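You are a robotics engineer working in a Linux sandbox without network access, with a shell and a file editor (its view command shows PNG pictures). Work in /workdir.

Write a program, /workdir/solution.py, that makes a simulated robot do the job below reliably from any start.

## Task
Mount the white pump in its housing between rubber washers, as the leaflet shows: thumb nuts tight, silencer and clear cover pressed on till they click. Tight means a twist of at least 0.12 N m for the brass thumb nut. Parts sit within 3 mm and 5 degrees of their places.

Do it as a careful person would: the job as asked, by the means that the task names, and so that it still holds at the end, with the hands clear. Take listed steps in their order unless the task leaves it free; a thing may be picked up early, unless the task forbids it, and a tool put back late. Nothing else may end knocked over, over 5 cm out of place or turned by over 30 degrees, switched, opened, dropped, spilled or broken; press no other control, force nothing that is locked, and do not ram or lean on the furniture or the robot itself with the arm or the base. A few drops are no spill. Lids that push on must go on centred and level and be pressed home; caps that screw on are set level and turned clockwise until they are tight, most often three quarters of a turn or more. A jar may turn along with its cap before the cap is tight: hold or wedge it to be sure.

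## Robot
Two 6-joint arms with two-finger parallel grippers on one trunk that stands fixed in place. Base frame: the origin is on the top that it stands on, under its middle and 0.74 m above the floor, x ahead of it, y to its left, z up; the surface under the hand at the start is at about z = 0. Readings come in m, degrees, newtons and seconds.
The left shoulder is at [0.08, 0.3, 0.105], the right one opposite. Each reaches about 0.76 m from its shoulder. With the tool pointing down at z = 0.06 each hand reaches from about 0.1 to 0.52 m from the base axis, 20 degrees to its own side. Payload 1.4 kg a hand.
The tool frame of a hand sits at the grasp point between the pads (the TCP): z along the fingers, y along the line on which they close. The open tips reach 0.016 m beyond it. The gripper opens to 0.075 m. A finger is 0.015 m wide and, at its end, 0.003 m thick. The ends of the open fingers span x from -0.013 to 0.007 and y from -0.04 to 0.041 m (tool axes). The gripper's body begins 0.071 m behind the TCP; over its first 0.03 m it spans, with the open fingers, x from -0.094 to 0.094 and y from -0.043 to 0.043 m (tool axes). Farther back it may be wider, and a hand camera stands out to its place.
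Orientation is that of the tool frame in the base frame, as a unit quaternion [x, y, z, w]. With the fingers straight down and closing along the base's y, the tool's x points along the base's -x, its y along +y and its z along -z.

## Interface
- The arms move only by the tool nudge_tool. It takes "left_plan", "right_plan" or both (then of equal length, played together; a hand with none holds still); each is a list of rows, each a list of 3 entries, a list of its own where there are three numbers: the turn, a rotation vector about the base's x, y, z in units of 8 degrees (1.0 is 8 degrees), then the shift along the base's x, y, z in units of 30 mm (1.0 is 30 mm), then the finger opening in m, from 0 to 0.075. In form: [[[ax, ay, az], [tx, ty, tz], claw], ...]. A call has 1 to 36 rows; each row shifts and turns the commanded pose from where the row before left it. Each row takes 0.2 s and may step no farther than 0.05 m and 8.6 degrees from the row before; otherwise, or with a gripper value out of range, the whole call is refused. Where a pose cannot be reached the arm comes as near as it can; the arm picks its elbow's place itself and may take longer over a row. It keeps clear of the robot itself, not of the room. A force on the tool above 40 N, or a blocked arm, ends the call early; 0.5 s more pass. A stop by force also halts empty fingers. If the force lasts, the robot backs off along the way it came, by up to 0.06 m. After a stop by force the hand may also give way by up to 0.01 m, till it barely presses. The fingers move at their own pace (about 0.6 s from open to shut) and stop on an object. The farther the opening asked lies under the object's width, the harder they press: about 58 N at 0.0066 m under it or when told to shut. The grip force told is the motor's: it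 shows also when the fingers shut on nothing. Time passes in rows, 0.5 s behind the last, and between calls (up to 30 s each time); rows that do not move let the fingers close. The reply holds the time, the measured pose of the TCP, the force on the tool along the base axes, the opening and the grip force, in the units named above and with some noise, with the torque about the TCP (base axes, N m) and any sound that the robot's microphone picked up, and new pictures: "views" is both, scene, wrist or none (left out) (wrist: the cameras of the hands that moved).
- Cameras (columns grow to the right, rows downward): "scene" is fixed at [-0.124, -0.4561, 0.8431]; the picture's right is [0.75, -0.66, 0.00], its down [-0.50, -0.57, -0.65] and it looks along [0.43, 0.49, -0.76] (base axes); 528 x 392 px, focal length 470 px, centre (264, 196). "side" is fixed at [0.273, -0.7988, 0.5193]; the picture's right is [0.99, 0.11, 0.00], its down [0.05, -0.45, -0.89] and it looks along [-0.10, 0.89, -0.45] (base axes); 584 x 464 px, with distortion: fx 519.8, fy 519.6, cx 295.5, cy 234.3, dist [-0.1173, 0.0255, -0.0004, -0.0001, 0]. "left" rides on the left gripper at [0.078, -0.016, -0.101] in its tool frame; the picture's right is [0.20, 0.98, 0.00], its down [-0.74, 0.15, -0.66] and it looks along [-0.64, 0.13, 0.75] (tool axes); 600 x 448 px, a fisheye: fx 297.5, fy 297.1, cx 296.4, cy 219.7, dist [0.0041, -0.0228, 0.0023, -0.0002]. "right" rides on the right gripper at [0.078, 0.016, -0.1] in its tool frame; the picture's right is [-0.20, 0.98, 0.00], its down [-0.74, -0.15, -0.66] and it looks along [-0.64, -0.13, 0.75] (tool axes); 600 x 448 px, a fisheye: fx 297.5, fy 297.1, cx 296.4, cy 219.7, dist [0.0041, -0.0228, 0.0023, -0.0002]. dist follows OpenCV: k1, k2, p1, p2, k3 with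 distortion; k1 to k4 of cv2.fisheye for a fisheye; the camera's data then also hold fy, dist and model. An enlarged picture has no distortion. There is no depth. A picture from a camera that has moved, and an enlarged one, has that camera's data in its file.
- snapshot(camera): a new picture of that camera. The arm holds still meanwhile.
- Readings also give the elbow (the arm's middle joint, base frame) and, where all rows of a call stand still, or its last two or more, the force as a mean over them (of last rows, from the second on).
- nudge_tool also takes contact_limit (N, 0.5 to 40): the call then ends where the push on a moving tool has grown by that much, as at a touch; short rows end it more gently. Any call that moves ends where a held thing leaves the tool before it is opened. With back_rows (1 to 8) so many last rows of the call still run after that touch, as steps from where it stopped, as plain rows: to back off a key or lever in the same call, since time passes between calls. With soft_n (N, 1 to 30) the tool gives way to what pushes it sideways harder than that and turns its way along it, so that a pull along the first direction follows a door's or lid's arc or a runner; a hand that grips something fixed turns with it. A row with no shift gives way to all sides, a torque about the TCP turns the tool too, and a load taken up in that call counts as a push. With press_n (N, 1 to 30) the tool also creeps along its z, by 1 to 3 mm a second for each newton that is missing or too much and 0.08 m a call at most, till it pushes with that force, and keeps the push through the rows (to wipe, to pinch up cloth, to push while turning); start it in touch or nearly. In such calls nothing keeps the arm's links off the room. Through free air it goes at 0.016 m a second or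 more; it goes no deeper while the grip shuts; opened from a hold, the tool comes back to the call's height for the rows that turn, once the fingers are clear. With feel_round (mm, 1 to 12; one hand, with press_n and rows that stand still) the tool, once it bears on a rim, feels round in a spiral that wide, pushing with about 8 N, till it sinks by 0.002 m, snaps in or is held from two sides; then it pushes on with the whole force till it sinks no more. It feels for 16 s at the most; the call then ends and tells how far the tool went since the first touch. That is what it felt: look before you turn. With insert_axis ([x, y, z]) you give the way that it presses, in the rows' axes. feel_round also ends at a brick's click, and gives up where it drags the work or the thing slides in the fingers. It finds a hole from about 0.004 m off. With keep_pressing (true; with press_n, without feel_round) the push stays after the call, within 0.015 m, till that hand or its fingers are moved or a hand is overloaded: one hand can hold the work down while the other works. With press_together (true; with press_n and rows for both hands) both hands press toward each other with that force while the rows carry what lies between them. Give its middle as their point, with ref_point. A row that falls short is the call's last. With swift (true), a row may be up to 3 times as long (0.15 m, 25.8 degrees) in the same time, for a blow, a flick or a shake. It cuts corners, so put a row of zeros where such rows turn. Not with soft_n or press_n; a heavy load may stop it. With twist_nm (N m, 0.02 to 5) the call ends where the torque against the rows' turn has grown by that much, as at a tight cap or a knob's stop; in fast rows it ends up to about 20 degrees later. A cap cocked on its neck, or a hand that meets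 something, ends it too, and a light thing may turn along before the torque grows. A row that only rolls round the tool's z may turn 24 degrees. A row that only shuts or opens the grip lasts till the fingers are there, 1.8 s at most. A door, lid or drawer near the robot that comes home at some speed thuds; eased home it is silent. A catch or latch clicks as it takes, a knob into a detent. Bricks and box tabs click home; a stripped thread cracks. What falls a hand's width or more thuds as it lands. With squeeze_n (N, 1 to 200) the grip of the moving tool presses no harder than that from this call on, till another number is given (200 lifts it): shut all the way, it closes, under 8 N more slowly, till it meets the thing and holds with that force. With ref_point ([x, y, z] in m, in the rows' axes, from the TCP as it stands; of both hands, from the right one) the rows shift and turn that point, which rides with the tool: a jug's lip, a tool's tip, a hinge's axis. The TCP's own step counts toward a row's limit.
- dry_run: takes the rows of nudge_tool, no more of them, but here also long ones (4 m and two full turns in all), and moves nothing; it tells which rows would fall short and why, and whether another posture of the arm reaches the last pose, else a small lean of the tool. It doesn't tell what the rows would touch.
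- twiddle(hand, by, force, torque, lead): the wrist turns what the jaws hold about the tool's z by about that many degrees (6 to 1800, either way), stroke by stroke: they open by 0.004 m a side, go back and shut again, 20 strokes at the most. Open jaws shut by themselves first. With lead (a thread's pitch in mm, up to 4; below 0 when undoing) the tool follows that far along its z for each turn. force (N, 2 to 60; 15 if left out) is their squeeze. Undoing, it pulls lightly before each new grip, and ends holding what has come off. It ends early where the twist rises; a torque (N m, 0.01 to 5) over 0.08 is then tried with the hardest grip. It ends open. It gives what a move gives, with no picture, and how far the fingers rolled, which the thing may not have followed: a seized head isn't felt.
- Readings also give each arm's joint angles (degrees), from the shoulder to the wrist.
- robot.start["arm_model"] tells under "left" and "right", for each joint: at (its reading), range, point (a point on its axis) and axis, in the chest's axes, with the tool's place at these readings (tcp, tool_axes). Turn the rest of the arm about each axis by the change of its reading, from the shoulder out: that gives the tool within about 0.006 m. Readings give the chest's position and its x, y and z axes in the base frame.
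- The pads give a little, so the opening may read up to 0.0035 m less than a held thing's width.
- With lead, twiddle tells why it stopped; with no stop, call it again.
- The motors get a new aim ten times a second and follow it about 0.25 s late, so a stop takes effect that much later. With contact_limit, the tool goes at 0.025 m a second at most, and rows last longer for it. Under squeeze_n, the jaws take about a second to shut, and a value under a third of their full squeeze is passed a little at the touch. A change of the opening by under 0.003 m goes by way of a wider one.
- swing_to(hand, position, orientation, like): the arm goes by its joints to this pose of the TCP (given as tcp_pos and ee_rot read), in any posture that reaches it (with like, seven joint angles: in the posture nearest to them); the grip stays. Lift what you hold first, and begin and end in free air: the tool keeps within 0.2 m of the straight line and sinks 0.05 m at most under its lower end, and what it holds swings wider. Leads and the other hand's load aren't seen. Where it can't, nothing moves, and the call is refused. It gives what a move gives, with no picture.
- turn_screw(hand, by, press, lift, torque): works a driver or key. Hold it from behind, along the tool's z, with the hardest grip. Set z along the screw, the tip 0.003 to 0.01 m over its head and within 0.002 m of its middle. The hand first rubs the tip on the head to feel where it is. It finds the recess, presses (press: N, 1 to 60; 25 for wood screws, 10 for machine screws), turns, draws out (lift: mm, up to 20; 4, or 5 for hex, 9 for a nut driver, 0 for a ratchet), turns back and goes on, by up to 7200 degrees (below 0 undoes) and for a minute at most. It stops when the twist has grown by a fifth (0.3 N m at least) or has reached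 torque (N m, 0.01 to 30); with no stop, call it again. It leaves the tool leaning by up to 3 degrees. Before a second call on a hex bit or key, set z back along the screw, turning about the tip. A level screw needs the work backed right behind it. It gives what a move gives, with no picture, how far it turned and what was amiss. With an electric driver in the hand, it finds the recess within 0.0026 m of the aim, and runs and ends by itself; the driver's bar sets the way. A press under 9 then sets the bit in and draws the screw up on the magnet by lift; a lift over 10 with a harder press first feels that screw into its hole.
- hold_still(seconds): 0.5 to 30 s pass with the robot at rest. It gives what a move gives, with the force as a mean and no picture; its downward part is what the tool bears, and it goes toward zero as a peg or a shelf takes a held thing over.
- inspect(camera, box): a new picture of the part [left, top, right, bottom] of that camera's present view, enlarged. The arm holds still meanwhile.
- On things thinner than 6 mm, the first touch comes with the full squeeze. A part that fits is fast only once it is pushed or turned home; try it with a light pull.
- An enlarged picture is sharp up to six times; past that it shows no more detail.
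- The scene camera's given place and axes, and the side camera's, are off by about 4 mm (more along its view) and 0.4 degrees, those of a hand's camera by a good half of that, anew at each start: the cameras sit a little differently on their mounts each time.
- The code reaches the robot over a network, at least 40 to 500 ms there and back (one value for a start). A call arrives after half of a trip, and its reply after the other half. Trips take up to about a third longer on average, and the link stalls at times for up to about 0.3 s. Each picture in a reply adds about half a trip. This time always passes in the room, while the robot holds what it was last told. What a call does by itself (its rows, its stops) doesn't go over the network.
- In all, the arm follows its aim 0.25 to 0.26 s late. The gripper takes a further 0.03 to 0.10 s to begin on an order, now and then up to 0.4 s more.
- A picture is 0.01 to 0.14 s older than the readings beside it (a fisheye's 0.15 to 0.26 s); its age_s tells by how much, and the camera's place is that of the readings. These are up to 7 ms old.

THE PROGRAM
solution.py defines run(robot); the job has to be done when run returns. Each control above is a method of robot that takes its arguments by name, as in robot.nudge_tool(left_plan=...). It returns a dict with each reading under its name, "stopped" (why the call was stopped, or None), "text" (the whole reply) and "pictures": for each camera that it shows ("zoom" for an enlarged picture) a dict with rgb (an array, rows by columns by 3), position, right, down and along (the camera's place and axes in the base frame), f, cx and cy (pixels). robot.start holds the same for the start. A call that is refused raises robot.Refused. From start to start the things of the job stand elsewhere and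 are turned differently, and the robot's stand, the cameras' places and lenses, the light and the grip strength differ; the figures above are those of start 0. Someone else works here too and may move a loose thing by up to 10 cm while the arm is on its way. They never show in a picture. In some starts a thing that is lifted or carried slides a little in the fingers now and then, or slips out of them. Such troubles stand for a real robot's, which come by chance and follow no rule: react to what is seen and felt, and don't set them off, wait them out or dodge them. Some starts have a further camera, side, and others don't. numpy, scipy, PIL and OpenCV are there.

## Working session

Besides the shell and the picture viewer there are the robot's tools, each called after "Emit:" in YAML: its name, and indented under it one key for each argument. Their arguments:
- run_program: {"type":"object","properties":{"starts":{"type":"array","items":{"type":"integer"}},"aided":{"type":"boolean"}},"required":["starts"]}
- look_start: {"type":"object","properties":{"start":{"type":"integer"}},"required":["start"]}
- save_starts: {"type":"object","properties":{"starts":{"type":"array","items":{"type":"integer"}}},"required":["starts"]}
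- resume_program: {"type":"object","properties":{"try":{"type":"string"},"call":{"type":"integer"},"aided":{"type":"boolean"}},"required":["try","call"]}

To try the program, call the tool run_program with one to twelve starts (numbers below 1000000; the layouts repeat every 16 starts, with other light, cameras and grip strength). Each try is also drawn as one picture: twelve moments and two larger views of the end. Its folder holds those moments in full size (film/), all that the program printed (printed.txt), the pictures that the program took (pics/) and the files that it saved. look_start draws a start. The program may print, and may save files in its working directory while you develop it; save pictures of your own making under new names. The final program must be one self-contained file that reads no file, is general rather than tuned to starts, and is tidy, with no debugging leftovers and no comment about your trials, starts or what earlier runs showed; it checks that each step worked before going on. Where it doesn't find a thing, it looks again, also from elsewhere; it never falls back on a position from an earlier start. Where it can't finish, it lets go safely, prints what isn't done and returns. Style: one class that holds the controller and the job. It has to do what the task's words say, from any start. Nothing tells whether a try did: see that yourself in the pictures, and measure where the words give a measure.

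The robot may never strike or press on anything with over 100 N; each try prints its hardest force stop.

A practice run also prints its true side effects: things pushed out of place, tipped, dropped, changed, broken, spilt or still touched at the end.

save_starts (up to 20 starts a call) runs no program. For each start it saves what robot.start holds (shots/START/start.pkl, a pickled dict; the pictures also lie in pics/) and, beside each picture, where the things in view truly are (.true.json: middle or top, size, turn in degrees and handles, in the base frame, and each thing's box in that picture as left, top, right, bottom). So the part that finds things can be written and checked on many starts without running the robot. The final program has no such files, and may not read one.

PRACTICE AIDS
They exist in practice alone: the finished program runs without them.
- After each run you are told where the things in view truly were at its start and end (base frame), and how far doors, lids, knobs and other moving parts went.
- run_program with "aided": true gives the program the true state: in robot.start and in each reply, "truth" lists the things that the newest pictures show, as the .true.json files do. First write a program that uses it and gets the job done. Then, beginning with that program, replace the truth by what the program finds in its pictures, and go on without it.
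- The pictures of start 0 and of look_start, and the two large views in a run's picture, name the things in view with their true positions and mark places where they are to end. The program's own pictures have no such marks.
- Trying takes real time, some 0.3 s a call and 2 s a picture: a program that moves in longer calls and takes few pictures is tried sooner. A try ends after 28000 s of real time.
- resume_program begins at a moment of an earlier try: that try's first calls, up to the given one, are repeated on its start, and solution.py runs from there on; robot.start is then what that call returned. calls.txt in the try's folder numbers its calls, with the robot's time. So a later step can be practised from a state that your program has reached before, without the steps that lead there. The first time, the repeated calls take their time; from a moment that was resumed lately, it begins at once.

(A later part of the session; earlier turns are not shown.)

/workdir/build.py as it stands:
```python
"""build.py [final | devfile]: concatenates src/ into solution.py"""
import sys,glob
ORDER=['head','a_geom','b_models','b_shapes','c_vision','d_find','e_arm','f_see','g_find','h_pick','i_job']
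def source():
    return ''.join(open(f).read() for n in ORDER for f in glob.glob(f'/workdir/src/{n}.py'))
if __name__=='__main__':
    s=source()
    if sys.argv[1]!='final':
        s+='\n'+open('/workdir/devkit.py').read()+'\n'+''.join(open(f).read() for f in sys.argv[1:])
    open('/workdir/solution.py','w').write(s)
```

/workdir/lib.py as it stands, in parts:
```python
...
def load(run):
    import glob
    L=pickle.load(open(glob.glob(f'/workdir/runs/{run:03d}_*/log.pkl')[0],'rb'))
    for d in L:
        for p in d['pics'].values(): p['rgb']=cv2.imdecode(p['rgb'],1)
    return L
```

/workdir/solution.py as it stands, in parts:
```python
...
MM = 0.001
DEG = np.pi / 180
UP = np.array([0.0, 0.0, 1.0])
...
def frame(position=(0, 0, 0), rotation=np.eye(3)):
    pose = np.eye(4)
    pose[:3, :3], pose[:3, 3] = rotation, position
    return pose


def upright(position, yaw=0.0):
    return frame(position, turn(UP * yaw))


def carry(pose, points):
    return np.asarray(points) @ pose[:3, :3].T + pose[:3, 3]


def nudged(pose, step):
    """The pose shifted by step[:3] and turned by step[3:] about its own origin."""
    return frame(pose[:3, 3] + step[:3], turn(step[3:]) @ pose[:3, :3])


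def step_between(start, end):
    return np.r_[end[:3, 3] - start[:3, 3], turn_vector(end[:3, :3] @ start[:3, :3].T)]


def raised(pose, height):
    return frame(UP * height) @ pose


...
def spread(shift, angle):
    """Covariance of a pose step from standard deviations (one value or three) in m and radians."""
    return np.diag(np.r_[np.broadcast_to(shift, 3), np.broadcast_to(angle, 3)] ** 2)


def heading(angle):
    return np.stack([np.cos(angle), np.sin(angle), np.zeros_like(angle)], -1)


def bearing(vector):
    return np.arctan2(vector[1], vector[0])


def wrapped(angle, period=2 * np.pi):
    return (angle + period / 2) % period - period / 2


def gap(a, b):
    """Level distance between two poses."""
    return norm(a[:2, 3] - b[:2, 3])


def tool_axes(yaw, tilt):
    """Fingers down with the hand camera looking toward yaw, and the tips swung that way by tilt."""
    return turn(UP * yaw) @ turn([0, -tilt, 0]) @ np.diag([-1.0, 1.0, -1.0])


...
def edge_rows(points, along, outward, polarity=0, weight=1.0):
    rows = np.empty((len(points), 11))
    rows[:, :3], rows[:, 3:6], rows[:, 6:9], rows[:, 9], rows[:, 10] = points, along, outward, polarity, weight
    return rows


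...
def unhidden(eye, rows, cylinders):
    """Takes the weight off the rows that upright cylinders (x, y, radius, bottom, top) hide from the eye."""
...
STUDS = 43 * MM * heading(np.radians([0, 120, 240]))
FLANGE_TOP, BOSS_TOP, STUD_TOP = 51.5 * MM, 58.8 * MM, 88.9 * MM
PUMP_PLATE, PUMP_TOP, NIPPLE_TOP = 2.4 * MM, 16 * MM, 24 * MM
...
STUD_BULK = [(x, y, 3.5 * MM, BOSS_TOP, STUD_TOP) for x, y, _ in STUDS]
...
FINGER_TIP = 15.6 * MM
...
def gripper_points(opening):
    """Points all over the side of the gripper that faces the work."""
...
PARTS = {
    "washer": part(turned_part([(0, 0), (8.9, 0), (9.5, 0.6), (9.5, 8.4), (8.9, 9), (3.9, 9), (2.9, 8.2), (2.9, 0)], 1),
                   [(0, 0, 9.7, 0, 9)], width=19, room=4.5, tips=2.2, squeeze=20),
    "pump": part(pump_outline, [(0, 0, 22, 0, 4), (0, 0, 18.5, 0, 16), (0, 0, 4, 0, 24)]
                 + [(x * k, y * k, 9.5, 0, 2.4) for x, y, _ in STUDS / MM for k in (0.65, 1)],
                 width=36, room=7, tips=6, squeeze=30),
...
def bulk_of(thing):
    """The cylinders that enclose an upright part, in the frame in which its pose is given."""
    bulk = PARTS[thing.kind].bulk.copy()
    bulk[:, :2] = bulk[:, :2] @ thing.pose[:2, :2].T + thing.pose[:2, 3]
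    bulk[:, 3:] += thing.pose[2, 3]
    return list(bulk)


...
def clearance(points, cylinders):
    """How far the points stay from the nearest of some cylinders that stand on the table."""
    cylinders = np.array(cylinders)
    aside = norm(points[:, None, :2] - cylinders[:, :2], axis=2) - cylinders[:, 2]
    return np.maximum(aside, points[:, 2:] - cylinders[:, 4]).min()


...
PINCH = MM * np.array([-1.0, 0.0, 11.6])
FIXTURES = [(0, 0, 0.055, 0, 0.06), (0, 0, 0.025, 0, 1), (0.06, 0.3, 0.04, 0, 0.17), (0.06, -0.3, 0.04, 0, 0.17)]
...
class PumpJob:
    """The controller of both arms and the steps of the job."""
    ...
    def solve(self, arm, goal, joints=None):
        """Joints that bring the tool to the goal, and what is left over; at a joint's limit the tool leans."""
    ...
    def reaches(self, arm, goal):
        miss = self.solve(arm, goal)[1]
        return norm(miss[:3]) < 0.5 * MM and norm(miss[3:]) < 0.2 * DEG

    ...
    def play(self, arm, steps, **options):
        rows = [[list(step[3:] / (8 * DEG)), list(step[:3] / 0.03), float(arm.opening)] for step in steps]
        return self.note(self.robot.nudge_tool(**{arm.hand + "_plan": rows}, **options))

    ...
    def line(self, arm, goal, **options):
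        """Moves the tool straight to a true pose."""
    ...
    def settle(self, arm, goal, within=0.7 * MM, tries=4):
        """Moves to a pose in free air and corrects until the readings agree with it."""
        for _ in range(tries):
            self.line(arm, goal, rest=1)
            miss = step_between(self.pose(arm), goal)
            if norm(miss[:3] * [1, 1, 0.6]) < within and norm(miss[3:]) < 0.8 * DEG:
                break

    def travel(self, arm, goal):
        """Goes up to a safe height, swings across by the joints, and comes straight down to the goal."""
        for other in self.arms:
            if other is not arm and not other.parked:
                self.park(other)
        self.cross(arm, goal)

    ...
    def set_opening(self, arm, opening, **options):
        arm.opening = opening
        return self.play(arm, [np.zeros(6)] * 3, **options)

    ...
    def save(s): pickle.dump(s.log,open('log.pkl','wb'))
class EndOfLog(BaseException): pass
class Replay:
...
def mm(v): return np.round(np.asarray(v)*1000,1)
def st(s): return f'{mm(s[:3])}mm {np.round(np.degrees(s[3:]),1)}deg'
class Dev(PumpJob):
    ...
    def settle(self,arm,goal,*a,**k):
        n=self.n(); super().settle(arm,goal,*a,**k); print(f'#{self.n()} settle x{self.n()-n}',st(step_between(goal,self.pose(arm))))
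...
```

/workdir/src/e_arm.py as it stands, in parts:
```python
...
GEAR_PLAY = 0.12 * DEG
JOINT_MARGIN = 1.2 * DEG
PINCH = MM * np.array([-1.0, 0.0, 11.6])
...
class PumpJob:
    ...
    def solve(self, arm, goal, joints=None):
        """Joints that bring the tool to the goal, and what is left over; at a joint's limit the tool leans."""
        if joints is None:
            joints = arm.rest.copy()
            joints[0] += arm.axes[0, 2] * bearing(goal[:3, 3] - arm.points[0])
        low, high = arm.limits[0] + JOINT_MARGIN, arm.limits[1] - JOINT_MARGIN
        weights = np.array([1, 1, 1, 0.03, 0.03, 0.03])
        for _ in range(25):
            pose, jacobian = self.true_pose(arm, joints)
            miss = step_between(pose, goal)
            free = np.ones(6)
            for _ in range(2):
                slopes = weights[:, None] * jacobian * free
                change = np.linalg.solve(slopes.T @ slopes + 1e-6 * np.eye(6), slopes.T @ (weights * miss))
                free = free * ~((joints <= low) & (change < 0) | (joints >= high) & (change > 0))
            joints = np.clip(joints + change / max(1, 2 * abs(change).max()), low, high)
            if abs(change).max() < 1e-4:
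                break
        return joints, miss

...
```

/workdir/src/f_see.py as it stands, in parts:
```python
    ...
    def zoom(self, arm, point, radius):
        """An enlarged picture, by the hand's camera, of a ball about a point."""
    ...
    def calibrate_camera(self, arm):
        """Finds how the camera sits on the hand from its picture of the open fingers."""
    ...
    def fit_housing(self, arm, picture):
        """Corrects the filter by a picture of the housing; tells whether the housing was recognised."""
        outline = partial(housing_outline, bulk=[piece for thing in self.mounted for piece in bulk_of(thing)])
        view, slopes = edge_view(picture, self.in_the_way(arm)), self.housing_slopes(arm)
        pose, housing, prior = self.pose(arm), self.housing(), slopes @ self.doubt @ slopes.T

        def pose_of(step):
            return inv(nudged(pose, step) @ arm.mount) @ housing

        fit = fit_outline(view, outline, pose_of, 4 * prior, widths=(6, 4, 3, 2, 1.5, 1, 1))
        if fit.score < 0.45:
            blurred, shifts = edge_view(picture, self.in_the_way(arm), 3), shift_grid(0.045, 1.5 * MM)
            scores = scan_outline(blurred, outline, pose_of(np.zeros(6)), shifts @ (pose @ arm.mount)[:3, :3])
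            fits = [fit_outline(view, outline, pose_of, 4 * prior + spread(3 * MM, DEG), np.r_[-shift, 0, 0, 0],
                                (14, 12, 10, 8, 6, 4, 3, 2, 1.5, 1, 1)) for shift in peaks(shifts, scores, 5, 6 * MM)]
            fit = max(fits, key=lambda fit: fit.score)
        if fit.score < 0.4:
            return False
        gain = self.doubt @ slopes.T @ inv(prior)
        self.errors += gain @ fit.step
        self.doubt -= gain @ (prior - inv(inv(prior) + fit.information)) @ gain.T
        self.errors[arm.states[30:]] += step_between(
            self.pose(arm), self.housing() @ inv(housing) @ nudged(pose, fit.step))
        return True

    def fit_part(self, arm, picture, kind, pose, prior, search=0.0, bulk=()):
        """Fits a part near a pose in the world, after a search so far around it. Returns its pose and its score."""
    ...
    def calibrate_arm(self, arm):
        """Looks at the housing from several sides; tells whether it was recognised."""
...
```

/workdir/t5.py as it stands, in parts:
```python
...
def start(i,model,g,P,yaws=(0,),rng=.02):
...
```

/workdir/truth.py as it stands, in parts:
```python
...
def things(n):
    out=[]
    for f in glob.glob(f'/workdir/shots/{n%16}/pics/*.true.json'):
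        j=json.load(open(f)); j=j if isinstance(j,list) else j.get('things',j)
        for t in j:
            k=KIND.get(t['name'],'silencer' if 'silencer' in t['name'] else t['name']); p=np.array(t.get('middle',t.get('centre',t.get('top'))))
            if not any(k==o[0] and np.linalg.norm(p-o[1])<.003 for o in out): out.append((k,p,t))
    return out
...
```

View /workdir/tmp/m.png

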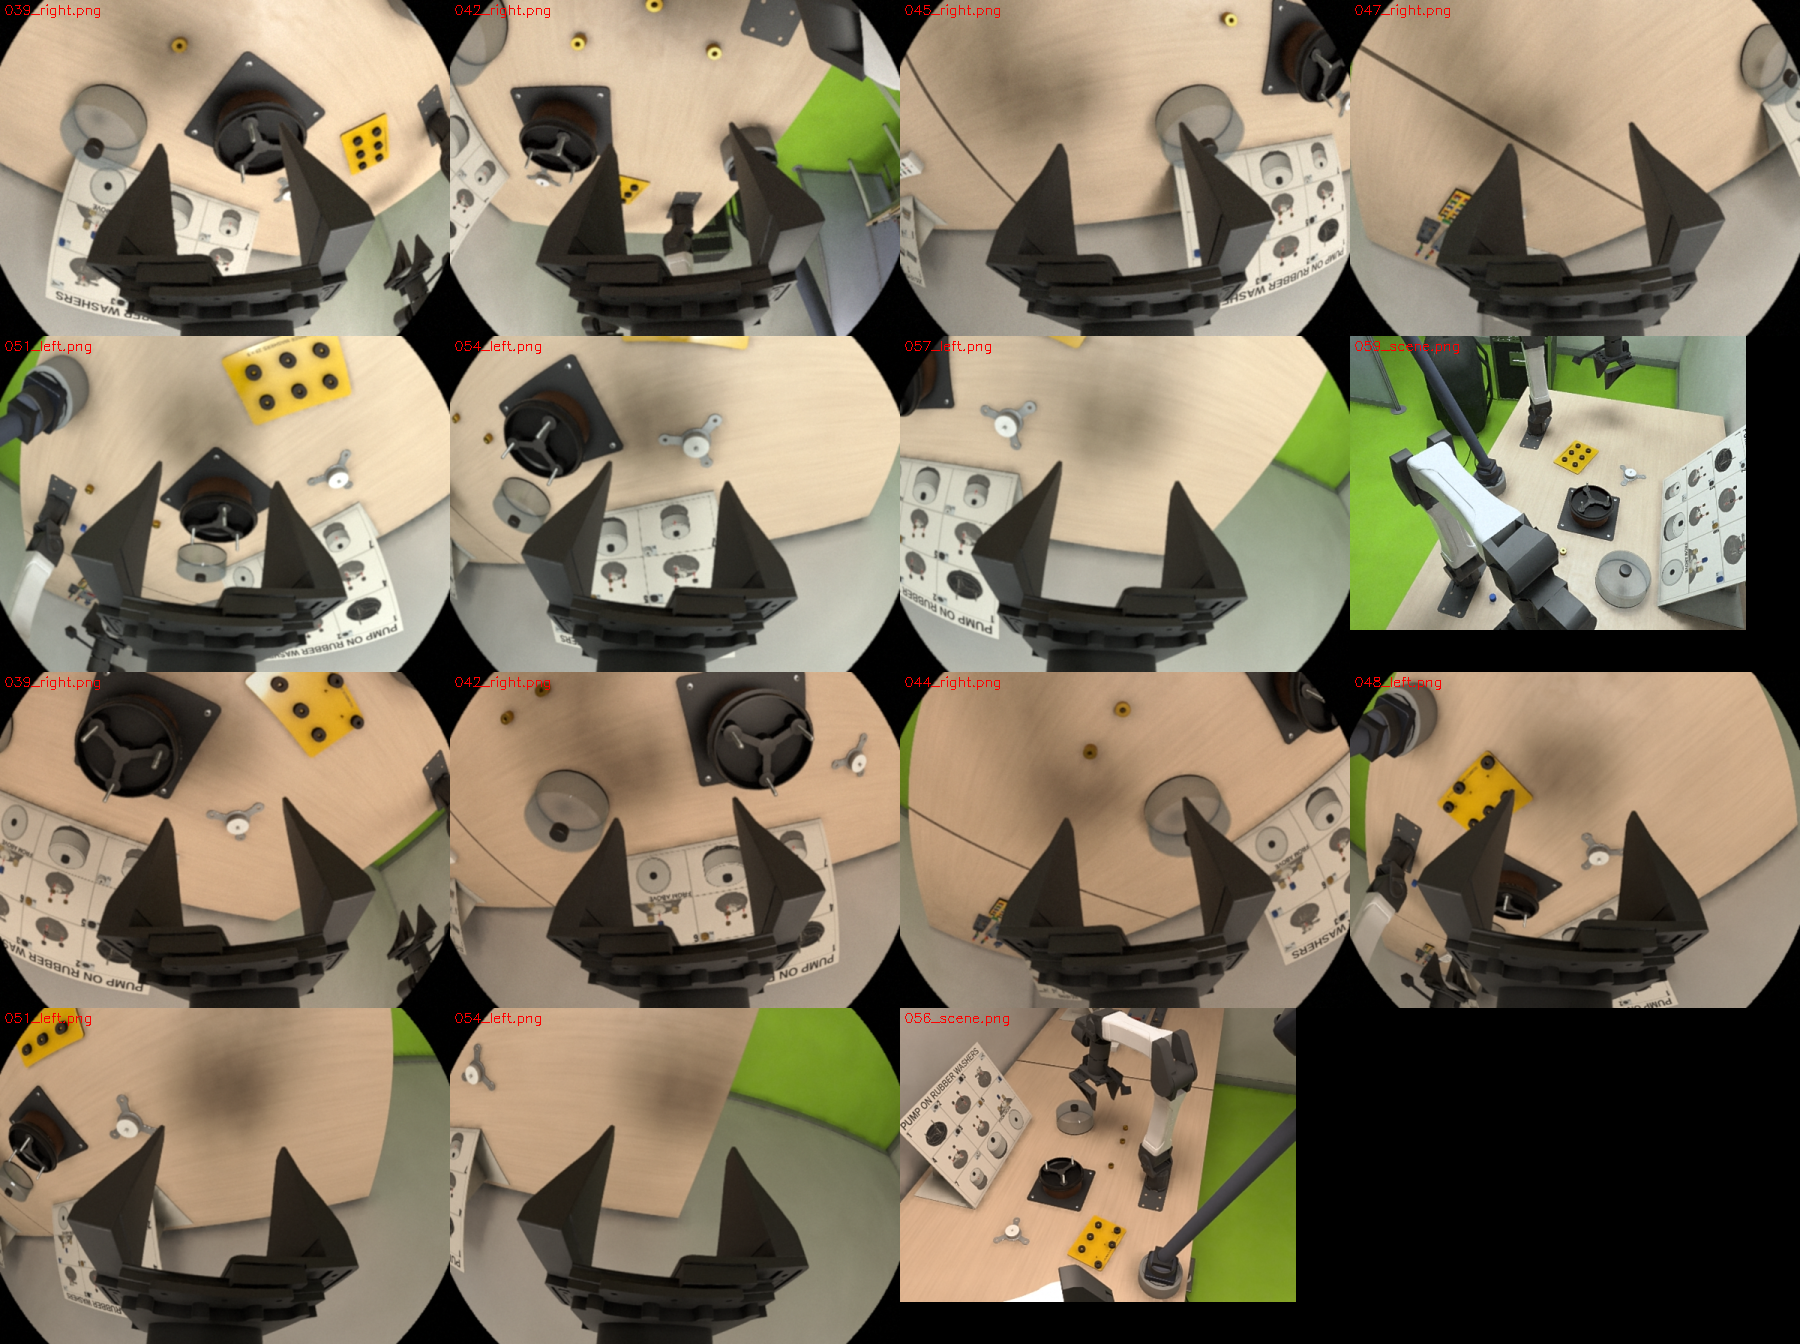

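```bash
cd /workdir; python - <<'E'
s=open('src/f_see.py').read()
s=s.replace("        if fit.score < 0.45:\n","        if fit.score < 0.45 or np.trace(prior[:3, :3]) > (8 * MM) ** 2:\n")
s=s.replace("fit = max(fits, key=lambda fit: fit.score)","fit = max(fits + [fit], key=lambda fit: fit.score)")
open('src/f_see.py','w').write(s)
E
cat > src/h_pick.py <<'E'

    # ------------------------------------------------------------ picking up
    def obstacles(self, besides=None):
        housing = self.housing()
        fixed = [(0, 0, 65 * MM, 0, BOSS_TOP)] + STUD_BULK + [piece for thing in self.mounted for piece in bulk_of(thing)]
        fixed += [(x, y, 30 * MM, 0, 6 * MM) for x in (-55 * MM, 0, 55 * MM) for y in (-55 * MM, 0, 55 * MM)]
        return ([(*carry(housing, [x, y, 0])[:2], *rest) for x, y, *rest in fixed] + FIXTURES
                + [piece for thing in self.loose if thing is not besides for piece in bulk_of(thing)])

    @staticmethod
    def grip_pose(thing, yaw, tilt):
        axes = tool_axes(yaw, tilt)
        height = PARTS[thing.kind].tips + FINGER_TIP - PINCH[2] + 5 * MM * abs(np.sin(tilt))
        return frame(thing.pose[:3, 3] + height * UP - axes @ PINCH, axes)

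    def seat_turn(self, arm, kind, hold, seat):
        """How a part, held so, is best turned about its seat's axis to be mounted: a cost, and the angle."""
        entry = self.housing() @ raised(seat, self.entry_height(kind) + 6 * MM - seat[2, 3])
        radial = bearing(entry[:3, 3] - arm.points[0])
        straight = radial - bearing(-(entry @ inv(hold))[:3, 0])
        turns = np.radians([0, 120, 240]) if kind == "pump" else straight + np.radians(np.arange(-105, 106, 15))
        for angle in sorted(turns, key=lambda angle: abs(wrapped(angle - straight))):
            if self.reaches(arm, entry @ upright(0, angle) @ inv(hold)):
                return abs(wrapped(angle - straight)) / DEG / 15, angle
        return np.inf, straight

    def entry_height(self, kind):
        """The height that a part's foot must clear on its way to its seat."""
        return max([STUD_TOP] + [thing.pose[2, 3] + PARTS[thing.kind].height for thing in self.mounted
                                 if kind in ("silencer", "cover")])

    def plan_grip(self, thing, seat, failed=()):
        """The hand, yaw and tilt that suit both the pick and the mounting, other than those that failed."""
        obstacles, points = self.obstacles(thing), gripper_points(PARTS[thing.kind].opening)
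        choices = []
        for arm in self.arms:
            offset = (thing.pose[:3, 3] - arm.points[0])[:2]
            for swing in range(-105, 106, 15):
                yaw = bearing(offset) + swing * DEG
                repeat = sum(15 * np.cos(yaw - other) ** 2 for other in failed)
                choices += [(10 * norm(offset) + abs(swing) / 15 + abs(tilt) + repeat, arm, yaw, tilt * DEG)
                            for tilt in (0, 2, 4, 7, 10, 14, 18, 24, 30, -8, -16, -24, -32) if norm(offset) < 0.62]
        best, at_seat = (np.inf, None), {}
        for cost, arm, yaw, tilt in sorted(choices, key=lambda choice: choice[0]):
            if cost >= best[0]:
                break
            grip = self.grip_pose(thing, yaw, tilt)
            room = min(clearance(carry(raised(grip, lift), points), obstacles) for lift in (0, 0.02, 0.04))
            eye = carry(raised(grip, 0.04), arm.mount[:3, 3])
            rim = thing.pose[:3, 3] + PARTS[thing.kind].width / 2 * heading(np.arange(6.0))
            hidden = 1 - unhidden(eye, edge_rows(rim, UP, UP), obstacles)[:, 10].mean()
            cost += 2 * max(0, 8 - room / MM) + 30 * (room < 2 * MM) + 20 * hidden
            key = (arm.hand, tilt, yaw if thing.kind == "pump" else 0)
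            if cost + at_seat.get(key, 0) < best[0] and self.reaches(arm, raised(grip, 5 * MM)):
                if key not in at_seat:
                    at_seat[key] = self.seat_turn(arm, thing.kind, inv(grip) @ thing.pose, seat)[0]
                best = min(best, (cost + at_seat[key], (arm, yaw, tilt)), key=lambda choice: choice[0])
        return best[1]

    def inspect_loose(self, arm, thing, search):
        """Measures a loose part's place anew; tells whether it is there."""
        shape = PARTS[thing.kind]
        picture = self.zoom(arm, thing.pose[:3, 3] + UP * shape.height / 2, 1.2 * shape.radius + search + 4 * MM)
        prior = spread([2 * MM, 2 * MM, 3 * MM if search > 5 * MM else MM], [DEG, DEG, 3 * DEG])
        pose, score = self.fit_part(arm, picture, thing.kind, thing.pose, prior, search)
        if score > 0.4:
            thing.pose = pose
        return score > 0.4

    def pick(self, arm, thing, yaw, tilt):
        """Picks a part up and measures how it sits in the hand; tells whether it is held."""
        shape = PARTS[thing.kind]
        arm.opening = shape.opening
        self.travel(arm, raised(self.grip_pose(thing, yaw, tilt), shape.height - shape.tips + 0.025))
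        self.play(arm, [np.zeros(6)])
        if not self.inspect_loose(arm, thing, 0.016):
            return False
        self.settle(arm, raised(self.grip_pose(thing, yaw, tilt), shape.height - shape.tips + 4 * MM))
        if not self.inspect_loose(arm, thing, 3 * MM):
            return False
        self.settle(arm, self.grip_pose(thing, yaw, tilt))
        self.set_opening(arm, 0.0, squeeze_n=shape.squeeze)
        self.play(arm, [np.zeros(6)] * 2)
        hold = inv(self.pose(arm)) @ thing.pose
        hold[1, 3] -= carry(hold, UP * shape.tips)[1]
        arm.held = SimpleNamespace(kind=thing.kind, pose=hold)
        self.line(arm, raised(self.pose(arm), 0.03), pace=0.008, rest=1)
        self.loose.remove(thing)
        picture = self.zoom(arm, carry(self.pose(arm) @ hold, UP * shape.height / 2), 1.2 * shape.radius + 5 * MM)
        return self.fit_held(arm, picture, spread([0.8 * MM, 0.5 * MM, 0.6 * MM], [0.7 * DEG, 1.5 * DEG, 2 * DEG]))

    def fit_held(self, arm, picture, prior):
        """Measures how the part sits in the hand, given the prior in the tool's frame; tells whether it is seen."""
        pose = self.pose(arm)
        axes = np.kron(np.eye(2), pose[:3, :3])
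        found, score = self.fit_part(arm, picture, arm.held.kind, pose @ arm.held.pose, axes @ prior @ axes.T)
        if score > 0.35:
            arm.held.pose = inv(pose) @ found
        return score > 0.35

    # ------------------------------------------------------------ mounting
    def tool_for(self, arm, target):
        """The tool's pose that puts the held part's foot at a target (housing frame), leaning it only if need be."""
        target = self.housing() @ target
        lean = self.solve(arm, target @ inv(arm.held.pose))[1][3:]
        return nudged(target, np.r_[0, 0, 0, -lean]) @ inv(arm.held.pose)

    def held_pose(self, arm):
        return inv(self.housing()) @ self.pose(arm) @ arm.held.pose

    def look_at_housing(self, arm):
        middle = 0.7 * carry(self.housing(), 0.05 * UP) + 0.3 * self.pose(arm)[:3, 3]
        picture = self.zoom(arm, middle, 0.085)
        return picture if self.fit_housing(arm, picture) else None

    def line_up(self, arm, seat, within):
        """Steers the held part to just above the way to its seat; tells whether it got there."""
        above = raised(seat, self.entry_height(arm.held.kind) + 2.5 * MM - seat[2, 3])
        for attempt in range(6):
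            picture = self.look_at_housing(arm)
            if picture is None:
                return False
            self.fit_held(arm, picture, spread([0.3 * MM, 0.3 * MM, 0.2 * MM], [0.2 * DEG, 0.3 * DEG, 0.5 * DEG]))
            miss = step_between(self.held_pose(arm), above)
            if attempt and norm(miss[:2]) < within * (1 + 0.15 * attempt) and abs(miss[2]) < 2 * MM:
                return True
            self.settle(arm, self.tool_for(arm, above), 0.6 * within, 6)
        return True
E
cat > x2.py <<'E'
def truth_things(start):
    KIND={'thick rubber washer':'washer','white pump':'pump','brass thumb nut':'nut','clear pump cover':'cover','black pump housing':'housing'}
    return [SimpleNamespace(kind=KIND.get(t['name'],'silencer' if 'silencer' in t['name'] else t['name']),pose=upright([*t['centre'][:2],t['foot_top_z'][0]])) for t in start['truth']]
def report(j,arm,tag,seat,r):
    p=j.held_pose(arm); print(f'#{j.n()}',tag,st(step_between(seat,p)),'F',r[arm.hand+'_ft_force'],'w',arm.width,arm.grip)
def prepare(robot):
    j=Dev(robot); T=truth_things(robot.start); H=[t for t in T if t.kind=='housing'][0]
    j.errors[:2]=H.pose[:2,3]; j.doubt[0,0]=j.doubt[1,1]=.002**2; j.loose=[t for t in T if t.kind in PARTS]
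    for arm in j.arms: j.calibrate_camera(arm)
    for arm in j.arms: j.calibrate_arm(arm); print(j.errors[:3]*1000,np.degrees(j.errors[arm.states[:24]]))
    return j
def put(j,kind,seat,offset=(0,0,0)):
    thing=min([t for t in j.loose if t.kind==kind],key=lambda t:gap(t.pose,j.housing()))
    arm,yaw,tilt=j.plan_grip(thing,seat); print('==',kind,arm.hand,'yaw',yaw/DEG,'tilt',tilt/DEG)
    ok=j.pick(arm,thing,yaw,tilt)
    if kind=='pump' and arm.held is None: ok=j.pick(arm,thing,yaw,tilt)
    print('pick',ok,arm.width,arm.grip,st(step_between(frame((0,0,0),np.diag([-1.,1,-1])),arm.held.pose)))
    seat=seat@upright(0,j.seat_turn(arm,kind,arm.held.pose,seat)[1]); top=j.entry_height(kind)
    j.travel(arm,j.tool_for(arm,raised(seat,top+.014-seat[2,3]))); j.play(arm,[np.zeros(6)])
    aim=frame(offset)@seat
    print('line up',j.line_up(arm,aim,.4*MM),st(step_between(seat,j.held_pose(arm))))
    for z in list(np.arange(top,top-.007,-.002))+[seat[2,3]+.003,seat[2,3],seat[2,3]-.002]:
        r=j.line(arm,j.tool_for(arm,raised(aim,z-seat[2,3])),pace=.003,rest=1); report(j,arm,f'to {z*1000:.1f}',seat,r)
    j.set_opening(arm,PARTS[kind].opening); arm.held=None
    j.line(arm,raised(j.pose(arm),.035),pace=.01,rest=1)
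    pic=j.look_at_housing(arm); p,s=j.fit_part(arm,pic,kind,j.housing()@seat,spread(MM,DEG)); print('seated',s,st(step_between(seat,inv(j.housing())@p)))
    j.mounted.append(SimpleNamespace(kind=kind,pose=seat))
def main(robot):
    j=prepare(robot)
    for stud,off in zip(STUDS,(0,.001,.0018)): put(j,'washer',frame(stud+UP*BOSS_TOP),(0,off,0))
    put(j,'pump',frame(UP*(BOSS_TOP+.009)))
    for stud in STUDS: put(j,'washer',frame(stud+UP*(BOSS_TOP+.009+PUMP_PLATE)))
E
python build.py x2.py; python -c "
import solution as S, pickle, numpy as np, time, truth
from solution import *
for n in (0,3,11,13,14):
    class R: start=pickle.load(open(f'shots/{n}/start.pkl','rb'))
    j=S.PumpJob(R); T=S.truth_things({'truth':[t[2] for t in truth.things(n)]}); j.errors[:2]=[t for t in T if t.kind=='housing'][0].pose[:2,3]; j.loose=[t for t in T if t.kind in PARTS]
    for k,seat in (('washer',STUDS[0]),('pump',0*UP),('nut',STUDS[0]),('silencer',0*UP),('cover',0*UP)):
        th=[t for t in j.loose if t.kind==k][0]; t=time.time(); p=j.plan_grip(th,frame(seat)); print(n,k,mm(th.pose[:2,3]),p and (p[0].hand,round(p[1]/DEG),round(p[2]/DEG)),round(time.time()-t,1))
"
```

```text
0 washer [292. 201.] ('left', -23, 0) 0.3
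0 pump [443. 236.] ('left', -9, 2) 0.1
0 nut [148. -51.] ('right', 71, 0) 0.1
0 silencer [ 148. -232.] ('right', 38, -24) 0.7
0 cover [ 377. -216.] ('right', 15, 10) 0.7
3 washer [228. 250.] ('left', -17, 0) 0.2
3 pump [414. 151.] ('left', -23, 4) 0.3
3 nut [ 276. -169.] ('right', 31, 0) 0.1
3 silencer [ 144. -337.] ('right', -24, -32) 0.5
3 cover [ 435. -214.] ('right', 13, 10) 0.3
11 washer [180. 236.] ('left', -73, 0) 0.1
11 pump [369. 322.] ('left', 4, 0) 0.1
11 nut [173. -95.] ('left', -74, 2) 0.1
11 silencer [ 265. -174.] ('right', 32, 4) 0.1
11 cover [ 433. -225.] ('right', 11, 14) 0.4
13 washer [148.   6.] ('right', 74, 0) 0.2
13 pump [395. -18.] ('right', 25, 0) 0.1
13 nut [ 203. -329.] ('right', -11, 0) 0.0
13 silencer [ 114. -421.] ('right', -111, 0) 0.1
13 cover [ 372. -500.] ('right', -33, 0) 0.0
14 washer [181. 198.] ('left', -40, 0) 0.3
14 pump [538. 185.] ('left', -14, 7) 0.3
14 nut [ 193. -104.] ('right', 56, 0) 0.1
14 silencer [ 146. -262.] ('right', 24, -32) 0.9
14 cover [ 382. -257.] ('right', 8, 10) 0.3
```

Emit:
run_program:
  starts: [0]
  aided: true

```text
start 0: the program ran to its end; ended at 82 s after 47 calls; force stops 0; side effects: hs washer5 is still touched; picture: runs/009_start0/film.png
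truly, at the start (base frame, m): thick rubber washer middle [0.292, 0.201, 0.01], turned -112.0 degrees; thick rubber washer middle [0.276, 0.162, 0.01], turned -112.0 degrees; thick rubber washer middle [0.26, 0.123, 0.01], turned -112.0 degrees; thick rubber washer middle [0.331, 0.185, 0.01], turned -112.0 degrees; thick rubber washer middle [0.314, 0.146, 0.01], turned -112.0 degrees; thick rubber washer middle [0.298, 0.107, 0.01], turned -112.0 degrees; white pump middle [0.443, 0.236, 0.012], turned -65.0 degrees; brass thumb nut middle [0.148, -0.051, 0.006], turned -119.0 degrees; brass thumb nut middle [0.189, -0.22, 0.006], turned -72.0 degrees; brass thumb nut middle [0.172, -0.174, 0.006], turned -70.0 degrees; blue silencer middle [0.148, -0.232, 0.008], turned -144.0 degrees; clear pump cover middle [0.377, -0.216, 0.036], turned 46.0 degrees; yellow washer carrier middle [0.295, 0.154, 0.006], turned -112.0 degrees; black pump housing middle [0.32, -0.02, 0.056], turned -90.0 degrees; leaflet middle [0.614, -0.02, 0.133], turned -90.0 degrees
truly, at the end (base frame, m): thick rubber washer middle [0.291, 0.201, 0.01], turned -113.0 degrees; thick rubber washer middle [0.275, 0.162, 0.01], turned -113.0 degrees; thick rubber washer middle [0.259, 0.123, 0.01], turned -113.0 degrees; thick rubber washer middle [0.33, 0.185, 0.01], turned -113.0 degrees; thick rubber washer middle [0.314, 0.146, 0.01], turned -113.0 degrees; thick rubber washer middle [0.299, 0.107, 0.042], turned -113.0 degrees; white pump middle [0.443, 0.236, 0.012], turned -65.0 degrees; brass thumb nut middle [0.148, -0.051, 0.006], turned -119.0 degrees; brass thumb nut middle [0.189, -0.22, 0.006], turned -72.0 degrees; brass thumb nut middle [0.172, -0.174, 0.006], turned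 -70.0 degrees; blue silencer middle [0.148, -0.232, 0.008], turned -144.0 degrees; clear pump cover middle [0.377, -0.216, 0.036], turned 46.0 degrees; yellow washer carrier middle [0.295, 0.154, 0.006], turned -113.0 degrees; black pump housing middle [0.32, -0.02, 0.056], turned -90.0 degrees; leaflet middle [0.614, -0.02, 0.133], turned -90.0 degrees
 [-0.   0.1  0. ]deg
#8 housing right 0.80/0.99 x6 [0.4 1.4 3.9]mm [-1.4 -3.   0.1]deg 
#11 housing right 0.79/0.98 [0.5 0.1 0.8]mm [-0.3  0.   0.1]deg 
#14 housing right 0.76/0.97 [-0.5 -0.8 -0.3]mm [-0.2 -0.1  0.1]deg 
#17 housing right 0.78/0.95 [ 0.4 -0.8 -0.1]mm [0.  0.1 0.1]deg 
[319.93 -20.39  13.53] [ 1.44 -0.24 -0.26 -0.23  3.14 -0.07  0.    1.19  0.94  0.2   0.01  0.    0.04 -0.02  0.03 -0.02 -0.03  0.04  0.11  0.    0.    0.    0.    0.  ]
#21 housing left 0.77/0.97 x6 [-7.4 -6.8  5.4]mm [-2.4 -1.3  2.7]deg 
#24 housing left 0.72/0.98 [-0.6  1.6 -1.9]mm [-0.5  0.1  0.2]deg 
#27 housing left 0.77/0.95 [0.5 0.6 0.2]mm [-0.  -0.4  0.2]deg 
#30 housing left 0.79/0.94 [-2.  -1.2  2.5]mm [ 0.1  0.1 -0. ]deg 
[323.51 -22.76 -11.86] [ 0.88 -1.26  0.5  -1.84 -0.02  2.21  0.    2.37  0.42  0.17 -0.01  0.    0.03  0.1  -0.1   0.   -0.06  0.02  0.08 -0.    0.   -0.    0.01 -0.  ]
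== washer right yaw 44.67797603590081 tilt 2.0
#35 washer 0.69/1.00 x3 at [299.7 106.2   6.2] moved [ 1.7 -0.8  1.2]mm [ 0.3 -0.   0. ]deg
#39 settle x4 [-1.5 -2.5 -2.8]mm [-0.3  0.3  0.1]deg
#40 washer 0.63/1.00 x3 at [299.1 106.    6.6] moved [-0.6 -0.1  0.4]mm [0.  0.1 0. ]deg
#44 settle x4 [ 0.9  0.3 -2.4]mm [ 0.1 -0.2 -0.1]deg
Traceback (most recent call last):
  File "solution.py", line 922, in run
    try: main(rec)
         ~~~~^^^^^
  File "solution.py", line 955, in main
    for stud,off in zip(STUDS,(0,.001,.0018)): put(j,'washer',frame(stud+UP*BOSS_TOP),(0,off,0))
                                               ~~~^^^^^^^^^^^^^^^^^^^^^^^^^^^^^^^^^^^^^^^^^^^^^^
  File "solution.py", line 940, in put
    ok=j.pick(arm,thing,yaw,tilt)
  File "solution.py", line 815, in pick
    self.loose.remove(thing)
    ~~~~~~~~~~~~~~~~~^^^^^^^
ValueError: The truth value of an array with more than one element is ambiguous. Use a.any() or a.all()
Traceback (most recent call last):
  File "solution.py", line 922, in run
    try: main(rec)
         ~~~~^^^^^
  File "solution.py", line 955, in main
    for stud,off in zip(STUDS,(0,.001,.0018)): put(j,'washer',frame(stud+UP*BOSS_TOP),(0,off,0))
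                                               ~~~^^^^^^^^^^^^^^^^^^^^^^^^^^^^^^^^^^^^^^^^^^^^^^
  File "solution.py", line 940, in put
    ok=j.pick(arm,thing,yaw,tilt)
  File "solution.py", line 815, in pick
    self.loose.remove(thing)
    ~~~~~~~~~~~~~~~~~^^^^^^^
ValueError: The truth value of an array with more than one element is ambiguous. Use a.any() or a.all()

calls 48 pics 12 real 88 cpu 4
```

```bash
cd /workdir; sed -i 's/        self.loose.remove(thing)/        self.loose = [other for other in self.loose if other is not thing]/' src/h_pick.py
cat > rp.py <<'E'
"""rp.py RUN [stop] [own]: replays a run's log through the run's own solution.py (or the current one if 'cur')"""
import sys,glob,os
def load_run(run,cur=False):
    d=glob.glob(f'/workdir/runs/{run}*')[0]; ns={'__name__':'sol'}
    exec(compile(open('/workdir/solution.py' if cur else d+'/solution.py').read(),'solution.py','exec'),ns); ns['Dev'].out='/workdir/tmp'
    return d,ns
def replay(d,ns,stop=None):
    try: ns['run'](ns['Replay'](d+'/log.pkl',stop))
    except ns['EndOfLog'] as e: print('end of log',e)
if __name__=='__main__':
    d,ns=load_run(sys.argv[1],'cur' in sys.argv); replay(d,ns,int(sys.argv[2]) if len(sys.argv)>2 and sys.argv[2].isdigit() else None)
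E
cat > t10.py <<'E'
from rp import *; import numpy as np
d,ns=load_run(sys.argv[1]); D=ns['Dev']; old=D.drive; oldp=D.play
def drive(s,arm,path,**k):
    q0=arm.joints; w=path[-1]-q0; f=arm.friction; s.sum=np.zeros(6); r=old(s,arm,path,**k); J=ns['forward'](arm,arm.joints)[1]
    if abs(w).max()<.3: print('JJ',s.n(),'want',np.degrees(w),'cmd',np.degrees(np.linalg.solve(J,s.sum)),'err',np.degrees(arm.joints-path[-1]),'F',r[arm.hand+'_ft_force'])
    return r
def play(s,arm,steps,**k):
    if hasattr(s,'sum'): s.sum=s.sum+sum(steps)
    return oldp(s,arm,steps,**k)
D.drive=drive; D.play=play; replay(d,ns)
E
python t10.py 009 2>&1 | grep JJ; tail -16 runs/009_start0/calls.txt | cut -c1-200
```

```text
JJ 3 want [-0.    0.49 -6.8   6.31 -0.   -0.  ] cmd [-0.    1.08 -7.63  6.76 -0.   -0.  ] err [ 0.03 -0.23  0.49 -0.38  0.13  0.06] F [-7.7, -0.3, -3.4]
JJ 5 want [-0.    0.5  -5.4   4.91 -0.   -0.  ] cmd [ 0.    1.09 -6.18  5.37  0.    0.  ] err [-0.15 -0.15  0.22 -0.31  0.   -0.03] F [-3.3, -0.8, -2.4]
JJ 33 want [ 0.24  9.85  0.77 -1.1   0.35 -0.68] cmd [  0.25  17.5  -13.11   5.68   0.4   -0.96] err [ 0.19  1.12 -1.34  0.75  0.22  0.17] F [-9.3, -15.9, -3.2]
JJ 36 want [-0.39  2.22 -0.16 -0.43 -0.27 -0.54] cmd [-0.78  2.81 -1.38 -0.09 -0.29 -0.54] err [-0.09 -0.12  0.74 -0.71  0.24  0.01] F [0.7, 2.6, 0.7]
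JJ 37 want [-0.08  0.12 -0.74  0.71 -0.24 -0.01] cmd [-0.08  0.12 -0.74  0.71 -0.23 -0.01] err [-0.08  0.17  0.19 -0.16  0.04  0.11] F [-1.3, -0.1, -0.3]
JJ 38 want [ 0.08 -0.17 -0.18  0.16 -0.04 -0.11] cmd [ 0.59 -0.49 -0.32  0.23 -0.04 -0.11] err [ 0.13  0.22 -1.88  0.89 -0.13 -0.17] F [-0.9, -2.9, 0.0]
JJ 39 want [ 0.04 -0.22  1.88 -0.89  0.13  0.17] cmd [ 0.06 -0.04  1.54 -0.73  0.31  0.33] err [ 0.01 -0.2   1.16 -0.17 -0.11 -0.17] F [-6.8, -11.9, -2.7]
JJ 41 want [ 0.06  0.18  1.7  -1.94  0.1   0.1 ] cmd [ 0.07  0.77  1.65 -1.91  0.11  0.19] err [ 0.07  1.41 -2.32  1.    0.09 -0.04] F [8.9, 12.8, 2.5]
JJ 42 want [-0.07 -1.4   2.32 -1.   -0.09  0.04] cmd [-0.59 -1.26  2.02 -0.84 -0.32  0.04] err [-0.24 -0.39  1.21 -0.95 -0.03  0.02] F [3.0, 4.4, 2.1]
JJ 43 want [ 0.05  0.39 -1.2   0.95  0.03 -0.02] cmd [ 0.59  0.57 -1.23  0.96  0.32 -0.01] err [ 0.27 -0.32  0.31  0.06  0.25  0.12] F [-1.9, -4.1, 0.2]
JJ 44 want [-0.08  0.32 -0.31 -0.06 -0.26 -0.12] cmd [-0.59  0.31 -0.31 -0.56 -0.32 -0.31] err [-0.22 -0.24  1.   -0.92  0.13  0.04] F [1.8, 3.3, 1.4]
JJ 47 want [-0.02 -2.33 -2.67  2.78 -0.01  0.17] cmd [-0.02 -1.37 -5.72  4.3  -0.01  0.33] err [-0.05  0.61 -1.93  1.25 -0.06 -0.08] F [1.0, 0.4, -0.5]
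32 61.6 s nudge_tool
33 63.7 s nudge_tool
34 64.8 s nudge_tool
35 65.2 s inspect
36 66.7 s nudge_tool
37 67.9 s nudge_tool
38 69.2 s nudge_tool
39 70.4 s nudge_tool
40 70.7 s inspect
41 72.3 s nudge_tool
42 73.6 s nudge_tool
43 74.8 s nudge_tool
44 76.0 s nudge_tool
45 78.3 s nudge_tool
46 79.5 s nudge_tool
47 81.5 s nudge_tool
```

```bash
cd /workdir; python - <<'E'
s=open('src/e_arm.py').read()
s=s.replace("JOINT_MARGIN = 1.2 * DEG","JOINT_MARGINS = np.radians([[2, 2, 42, 1.2, 5, 2], [2, 2, 2, 1.2, 5, 2]])")
s=s.replace("low, high = arm.limits[0] + JOINT_MARGIN, arm.limits[1] - JOINT_MARGIN","low, high = arm.limits + JOINT_MARGINS * [[1], [-1]]")
open('src/e_arm.py','w').write(s)
E
python build.py x2.py
```

```text
(no output)
```

Emit:
run_program:
  starts: [0]
  aided: true

```text
start 0: the program ran to its end; ended at 634 s after 456 calls; force stops 0; side effects: none; picture: runs/010_start0/film.png
truly, at the start (base frame, m): thick rubber washer middle [0.292, 0.201, 0.01], turned -112.0 degrees; thick rubber washer middle [0.276, 0.162, 0.01], turned -112.0 degrees; thick rubber washer middle [0.26, 0.123, 0.01], turned -112.0 degrees; thick rubber washer middle [0.331, 0.185, 0.01], turned -112.0 degrees; thick rubber washer middle [0.314, 0.146, 0.01], turned -112.0 degrees; thick rubber washer middle [0.298, 0.107, 0.01], turned -112.0 degrees; white pump middle [0.443, 0.236, 0.012], turned -65.0 degrees; brass thumb nut middle [0.148, -0.051, 0.006], turned -119.0 degrees; brass thumb nut middle [0.189, -0.22, 0.006], turned -72.0 degrees; brass thumb nut middle [0.172, -0.174, 0.006], turned -70.0 degrees; blue silencer middle [0.148, -0.232, 0.008], turned -144.0 degrees; clear pump cover middle [0.377, -0.216, 0.036], turned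 46.0 degrees; yellow washer carrier middle [0.295, 0.154, 0.006], turned -112.0 degrees; black pump housing middle [0.32, -0.02, 0.056], turned -90.0 degrees; leaflet middle [0.614, -0.02, 0.133], turned -90.0 degrees
truly, at the end (base frame, m): thick rubber washer middle [0.298, -0.058, 0.075], turned -41.0 degrees; thick rubber washer middle [0.363, -0.02, 0.075], turned -125.0 degrees; thick rubber washer middle [0.298, 0.017, 0.063], turned -120.0 degrees; thick rubber washer middle [0.298, 0.017, 0.075], turned -139.0 degrees; thick rubber washer middle [0.299, -0.057, 0.063], turned -32.0 degrees; thick rubber washer middle [0.362, -0.02, 0.063], turned -81.0 degrees; white pump middle [0.315, -0.029, 0.08], turned 150.0 degrees; brass thumb nut middle [0.148, -0.051, 0.006], turned -119.0 degrees; brass thumb nut middle [0.189, -0.22, 0.006], turned -72.0 degrees; brass thumb nut middle [0.172, -0.174, 0.006], turned -70.0 degrees; blue silencer middle [0.148, -0.232, 0.008], turned -144.0 degrees; clear pump cover middle [0.377, -0.216, 0.036], turned 46.0 degrees; black pump housing middle [0.32, -0.02, 0.056], turned -90.0 degrees; yellow washer carrier middle [0.295, 0.155, 0.006], turned -113.0 degrees; leaflet middle [0.614, -0.02, 0.133], turned -90.0 degrees
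g 
#397 washer 0.44/1.00 at [304.1  13.9  70.1] moved [ 0.2  0.1 -0.1]mm [-0.1 -0.1  0. ]deg
seated 0.4371321918415811 [ 0.2  0.1 -0.1]mm [-0.1 -0.1  0. ]deg
== washer left yaw -23.079311453086408 tilt 0.0
#402 washer 0.70/1.00 x3 at [298.2 198.2   4.4] moved [ 6.2 -2.8 -0.6]mm [0.2 0.3 0. ]deg
#404 settle x2 [-0.4  0.3 -0.6]mm [-0. -0.  0.]deg
#405 washer 0.66/1.00 x3 at [298.1 198.3   4.4] moved [-0.2  0.1 -0. ]mm [0.2 0.3 0. ]deg
#409 settle x4 [ 2.3 -0.9  1.9]mm [-0.2 -0.4 -0.1]deg
#413 washer 0.70/0.81 at [299.9 197.4  35.5] moved [ 0.5 -0.2 -0.3]mm [ 0.  -0.1 -0. ]deg
pick True 0.0181 16.7 [ 1.8 -0.  19.9]mm [ -0.4   1.2 -23.4]deg
#418 housing left 0.78/0.73 [ 0.1  0.8 -0.1]mm [-0.2  0.2  0. ]deg 
#418 washer 0.47/0.79 at [302.6 -61.1 101.1] moved [-0.1  0.1 -0. ]mm [-0.  0.  0.]deg
#424 settle x6 [-0.3 -0.3  0.7]mm [-0.1 -0.3  0.1]deg
#425 housing left 0.78/0.71 [0.8 0.1 0.2]mm [ 0.  -0.   0.1]deg 
#425 washer 0.47/0.79 at [303.6 -61.2  92.3] moved [ 0.  0. -0.]mm [-0.  0.  0.]deg
#431 settle x6 [-0.4 -1.2  0.4]mm [-0.1 -0.  -0.4]deg
#432 housing left 0.78/0.70 [-0. -0. -0.]mm [0.  0.  0.1]deg 
#432 washer 0.49/0.79 at [302.8 -62.   91.7] moved [ 0.  0. -0.]mm [-0.  0.  0.]deg
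#438 settle x6 [ 0.4  1.1 -1.1]mm [-0.1  0.   0.3]deg
#439 housing left 0.79/0.70 [-0.1  0.  -0.3]mm [ 0. -0. -0.]deg 
#439 washer 0.48/0.79 at [303.4 -59.9  90.1] moved [ 0. -0. -0.]mm [-0.  0.  0.]deg
#445 settle x6 [-0.1 -0.5  0.5]mm [-0.1  0.1 -0.1]deg
#446 housing left 0.78/0.70 [0.1 0.3 0.3]mm [-0. -0.  0.]deg 
#446 washer 0.47/0.79 at [303.1 -61.1  92.4] moved [ 0.  0. -0.]mm [-0.  0.  0.]deg
line up True [ 0.3 -0.4 22.2]mm [-0.2 -0.  -0.2]deg
#447 to 88.9 [-0.4 -0.5 21.2]mm [-0.1 -0.2 -0. ]deg F [2.1, -0.9, 0.9] w 0.0181 17.4
#448 to 86.9 [-0.6 -0.2 17. ]mm [-0.  -0.  -0.1]deg F [1.3, -3.3, 2.1] w 0.0181 17.6
#449 to 84.9 [-0.7  0.7 13.1]mm [ 0.1  0.  -0.1]deg F [1.0, -0.9, 0.9] w 0.0181 17.5
#450 to 82.9 [ 0.6 -0.9 12.6]mm [-0.  -0.  -0.1]deg F [-3.0, 2.8, -0.1] w 0.0181 17.3
#451 to 73.2 [0.6 0.3 1.6]mm [0.3 0.2 0.3]deg F [1.2, -2.2, 0.8] w 0.0181 17.4
#452 to 70.2 [ 0.  -0.1  1.2]mm [-0.3 -0.4 -0.1]deg F [0.5, 0.1, -0.2] w 0.0181 16.7
#453 to 68.2 [-0.1 -0.5  0.9]mm [-0.2 -0.2 -0.2]deg F [-1.4, 1.0, 0.6] w 0.0181 17.2
#456 housing left 0.77/0.76 [-0.5  0.6 -0.1]mm [-0.1 -0.3 -0.2]deg 
#456 washer 0.43/1.00 at [302.8 -60.2  70.2] moved [-0.1  0.5  0. ]mm [0.2 0.4 0. ]deg
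seated 0.43344170963783585 [-0.2  0.5  0. ]mm [0.1 0.4 0. ]deg
calls 457 pics 72 real 837 cpu 25
```

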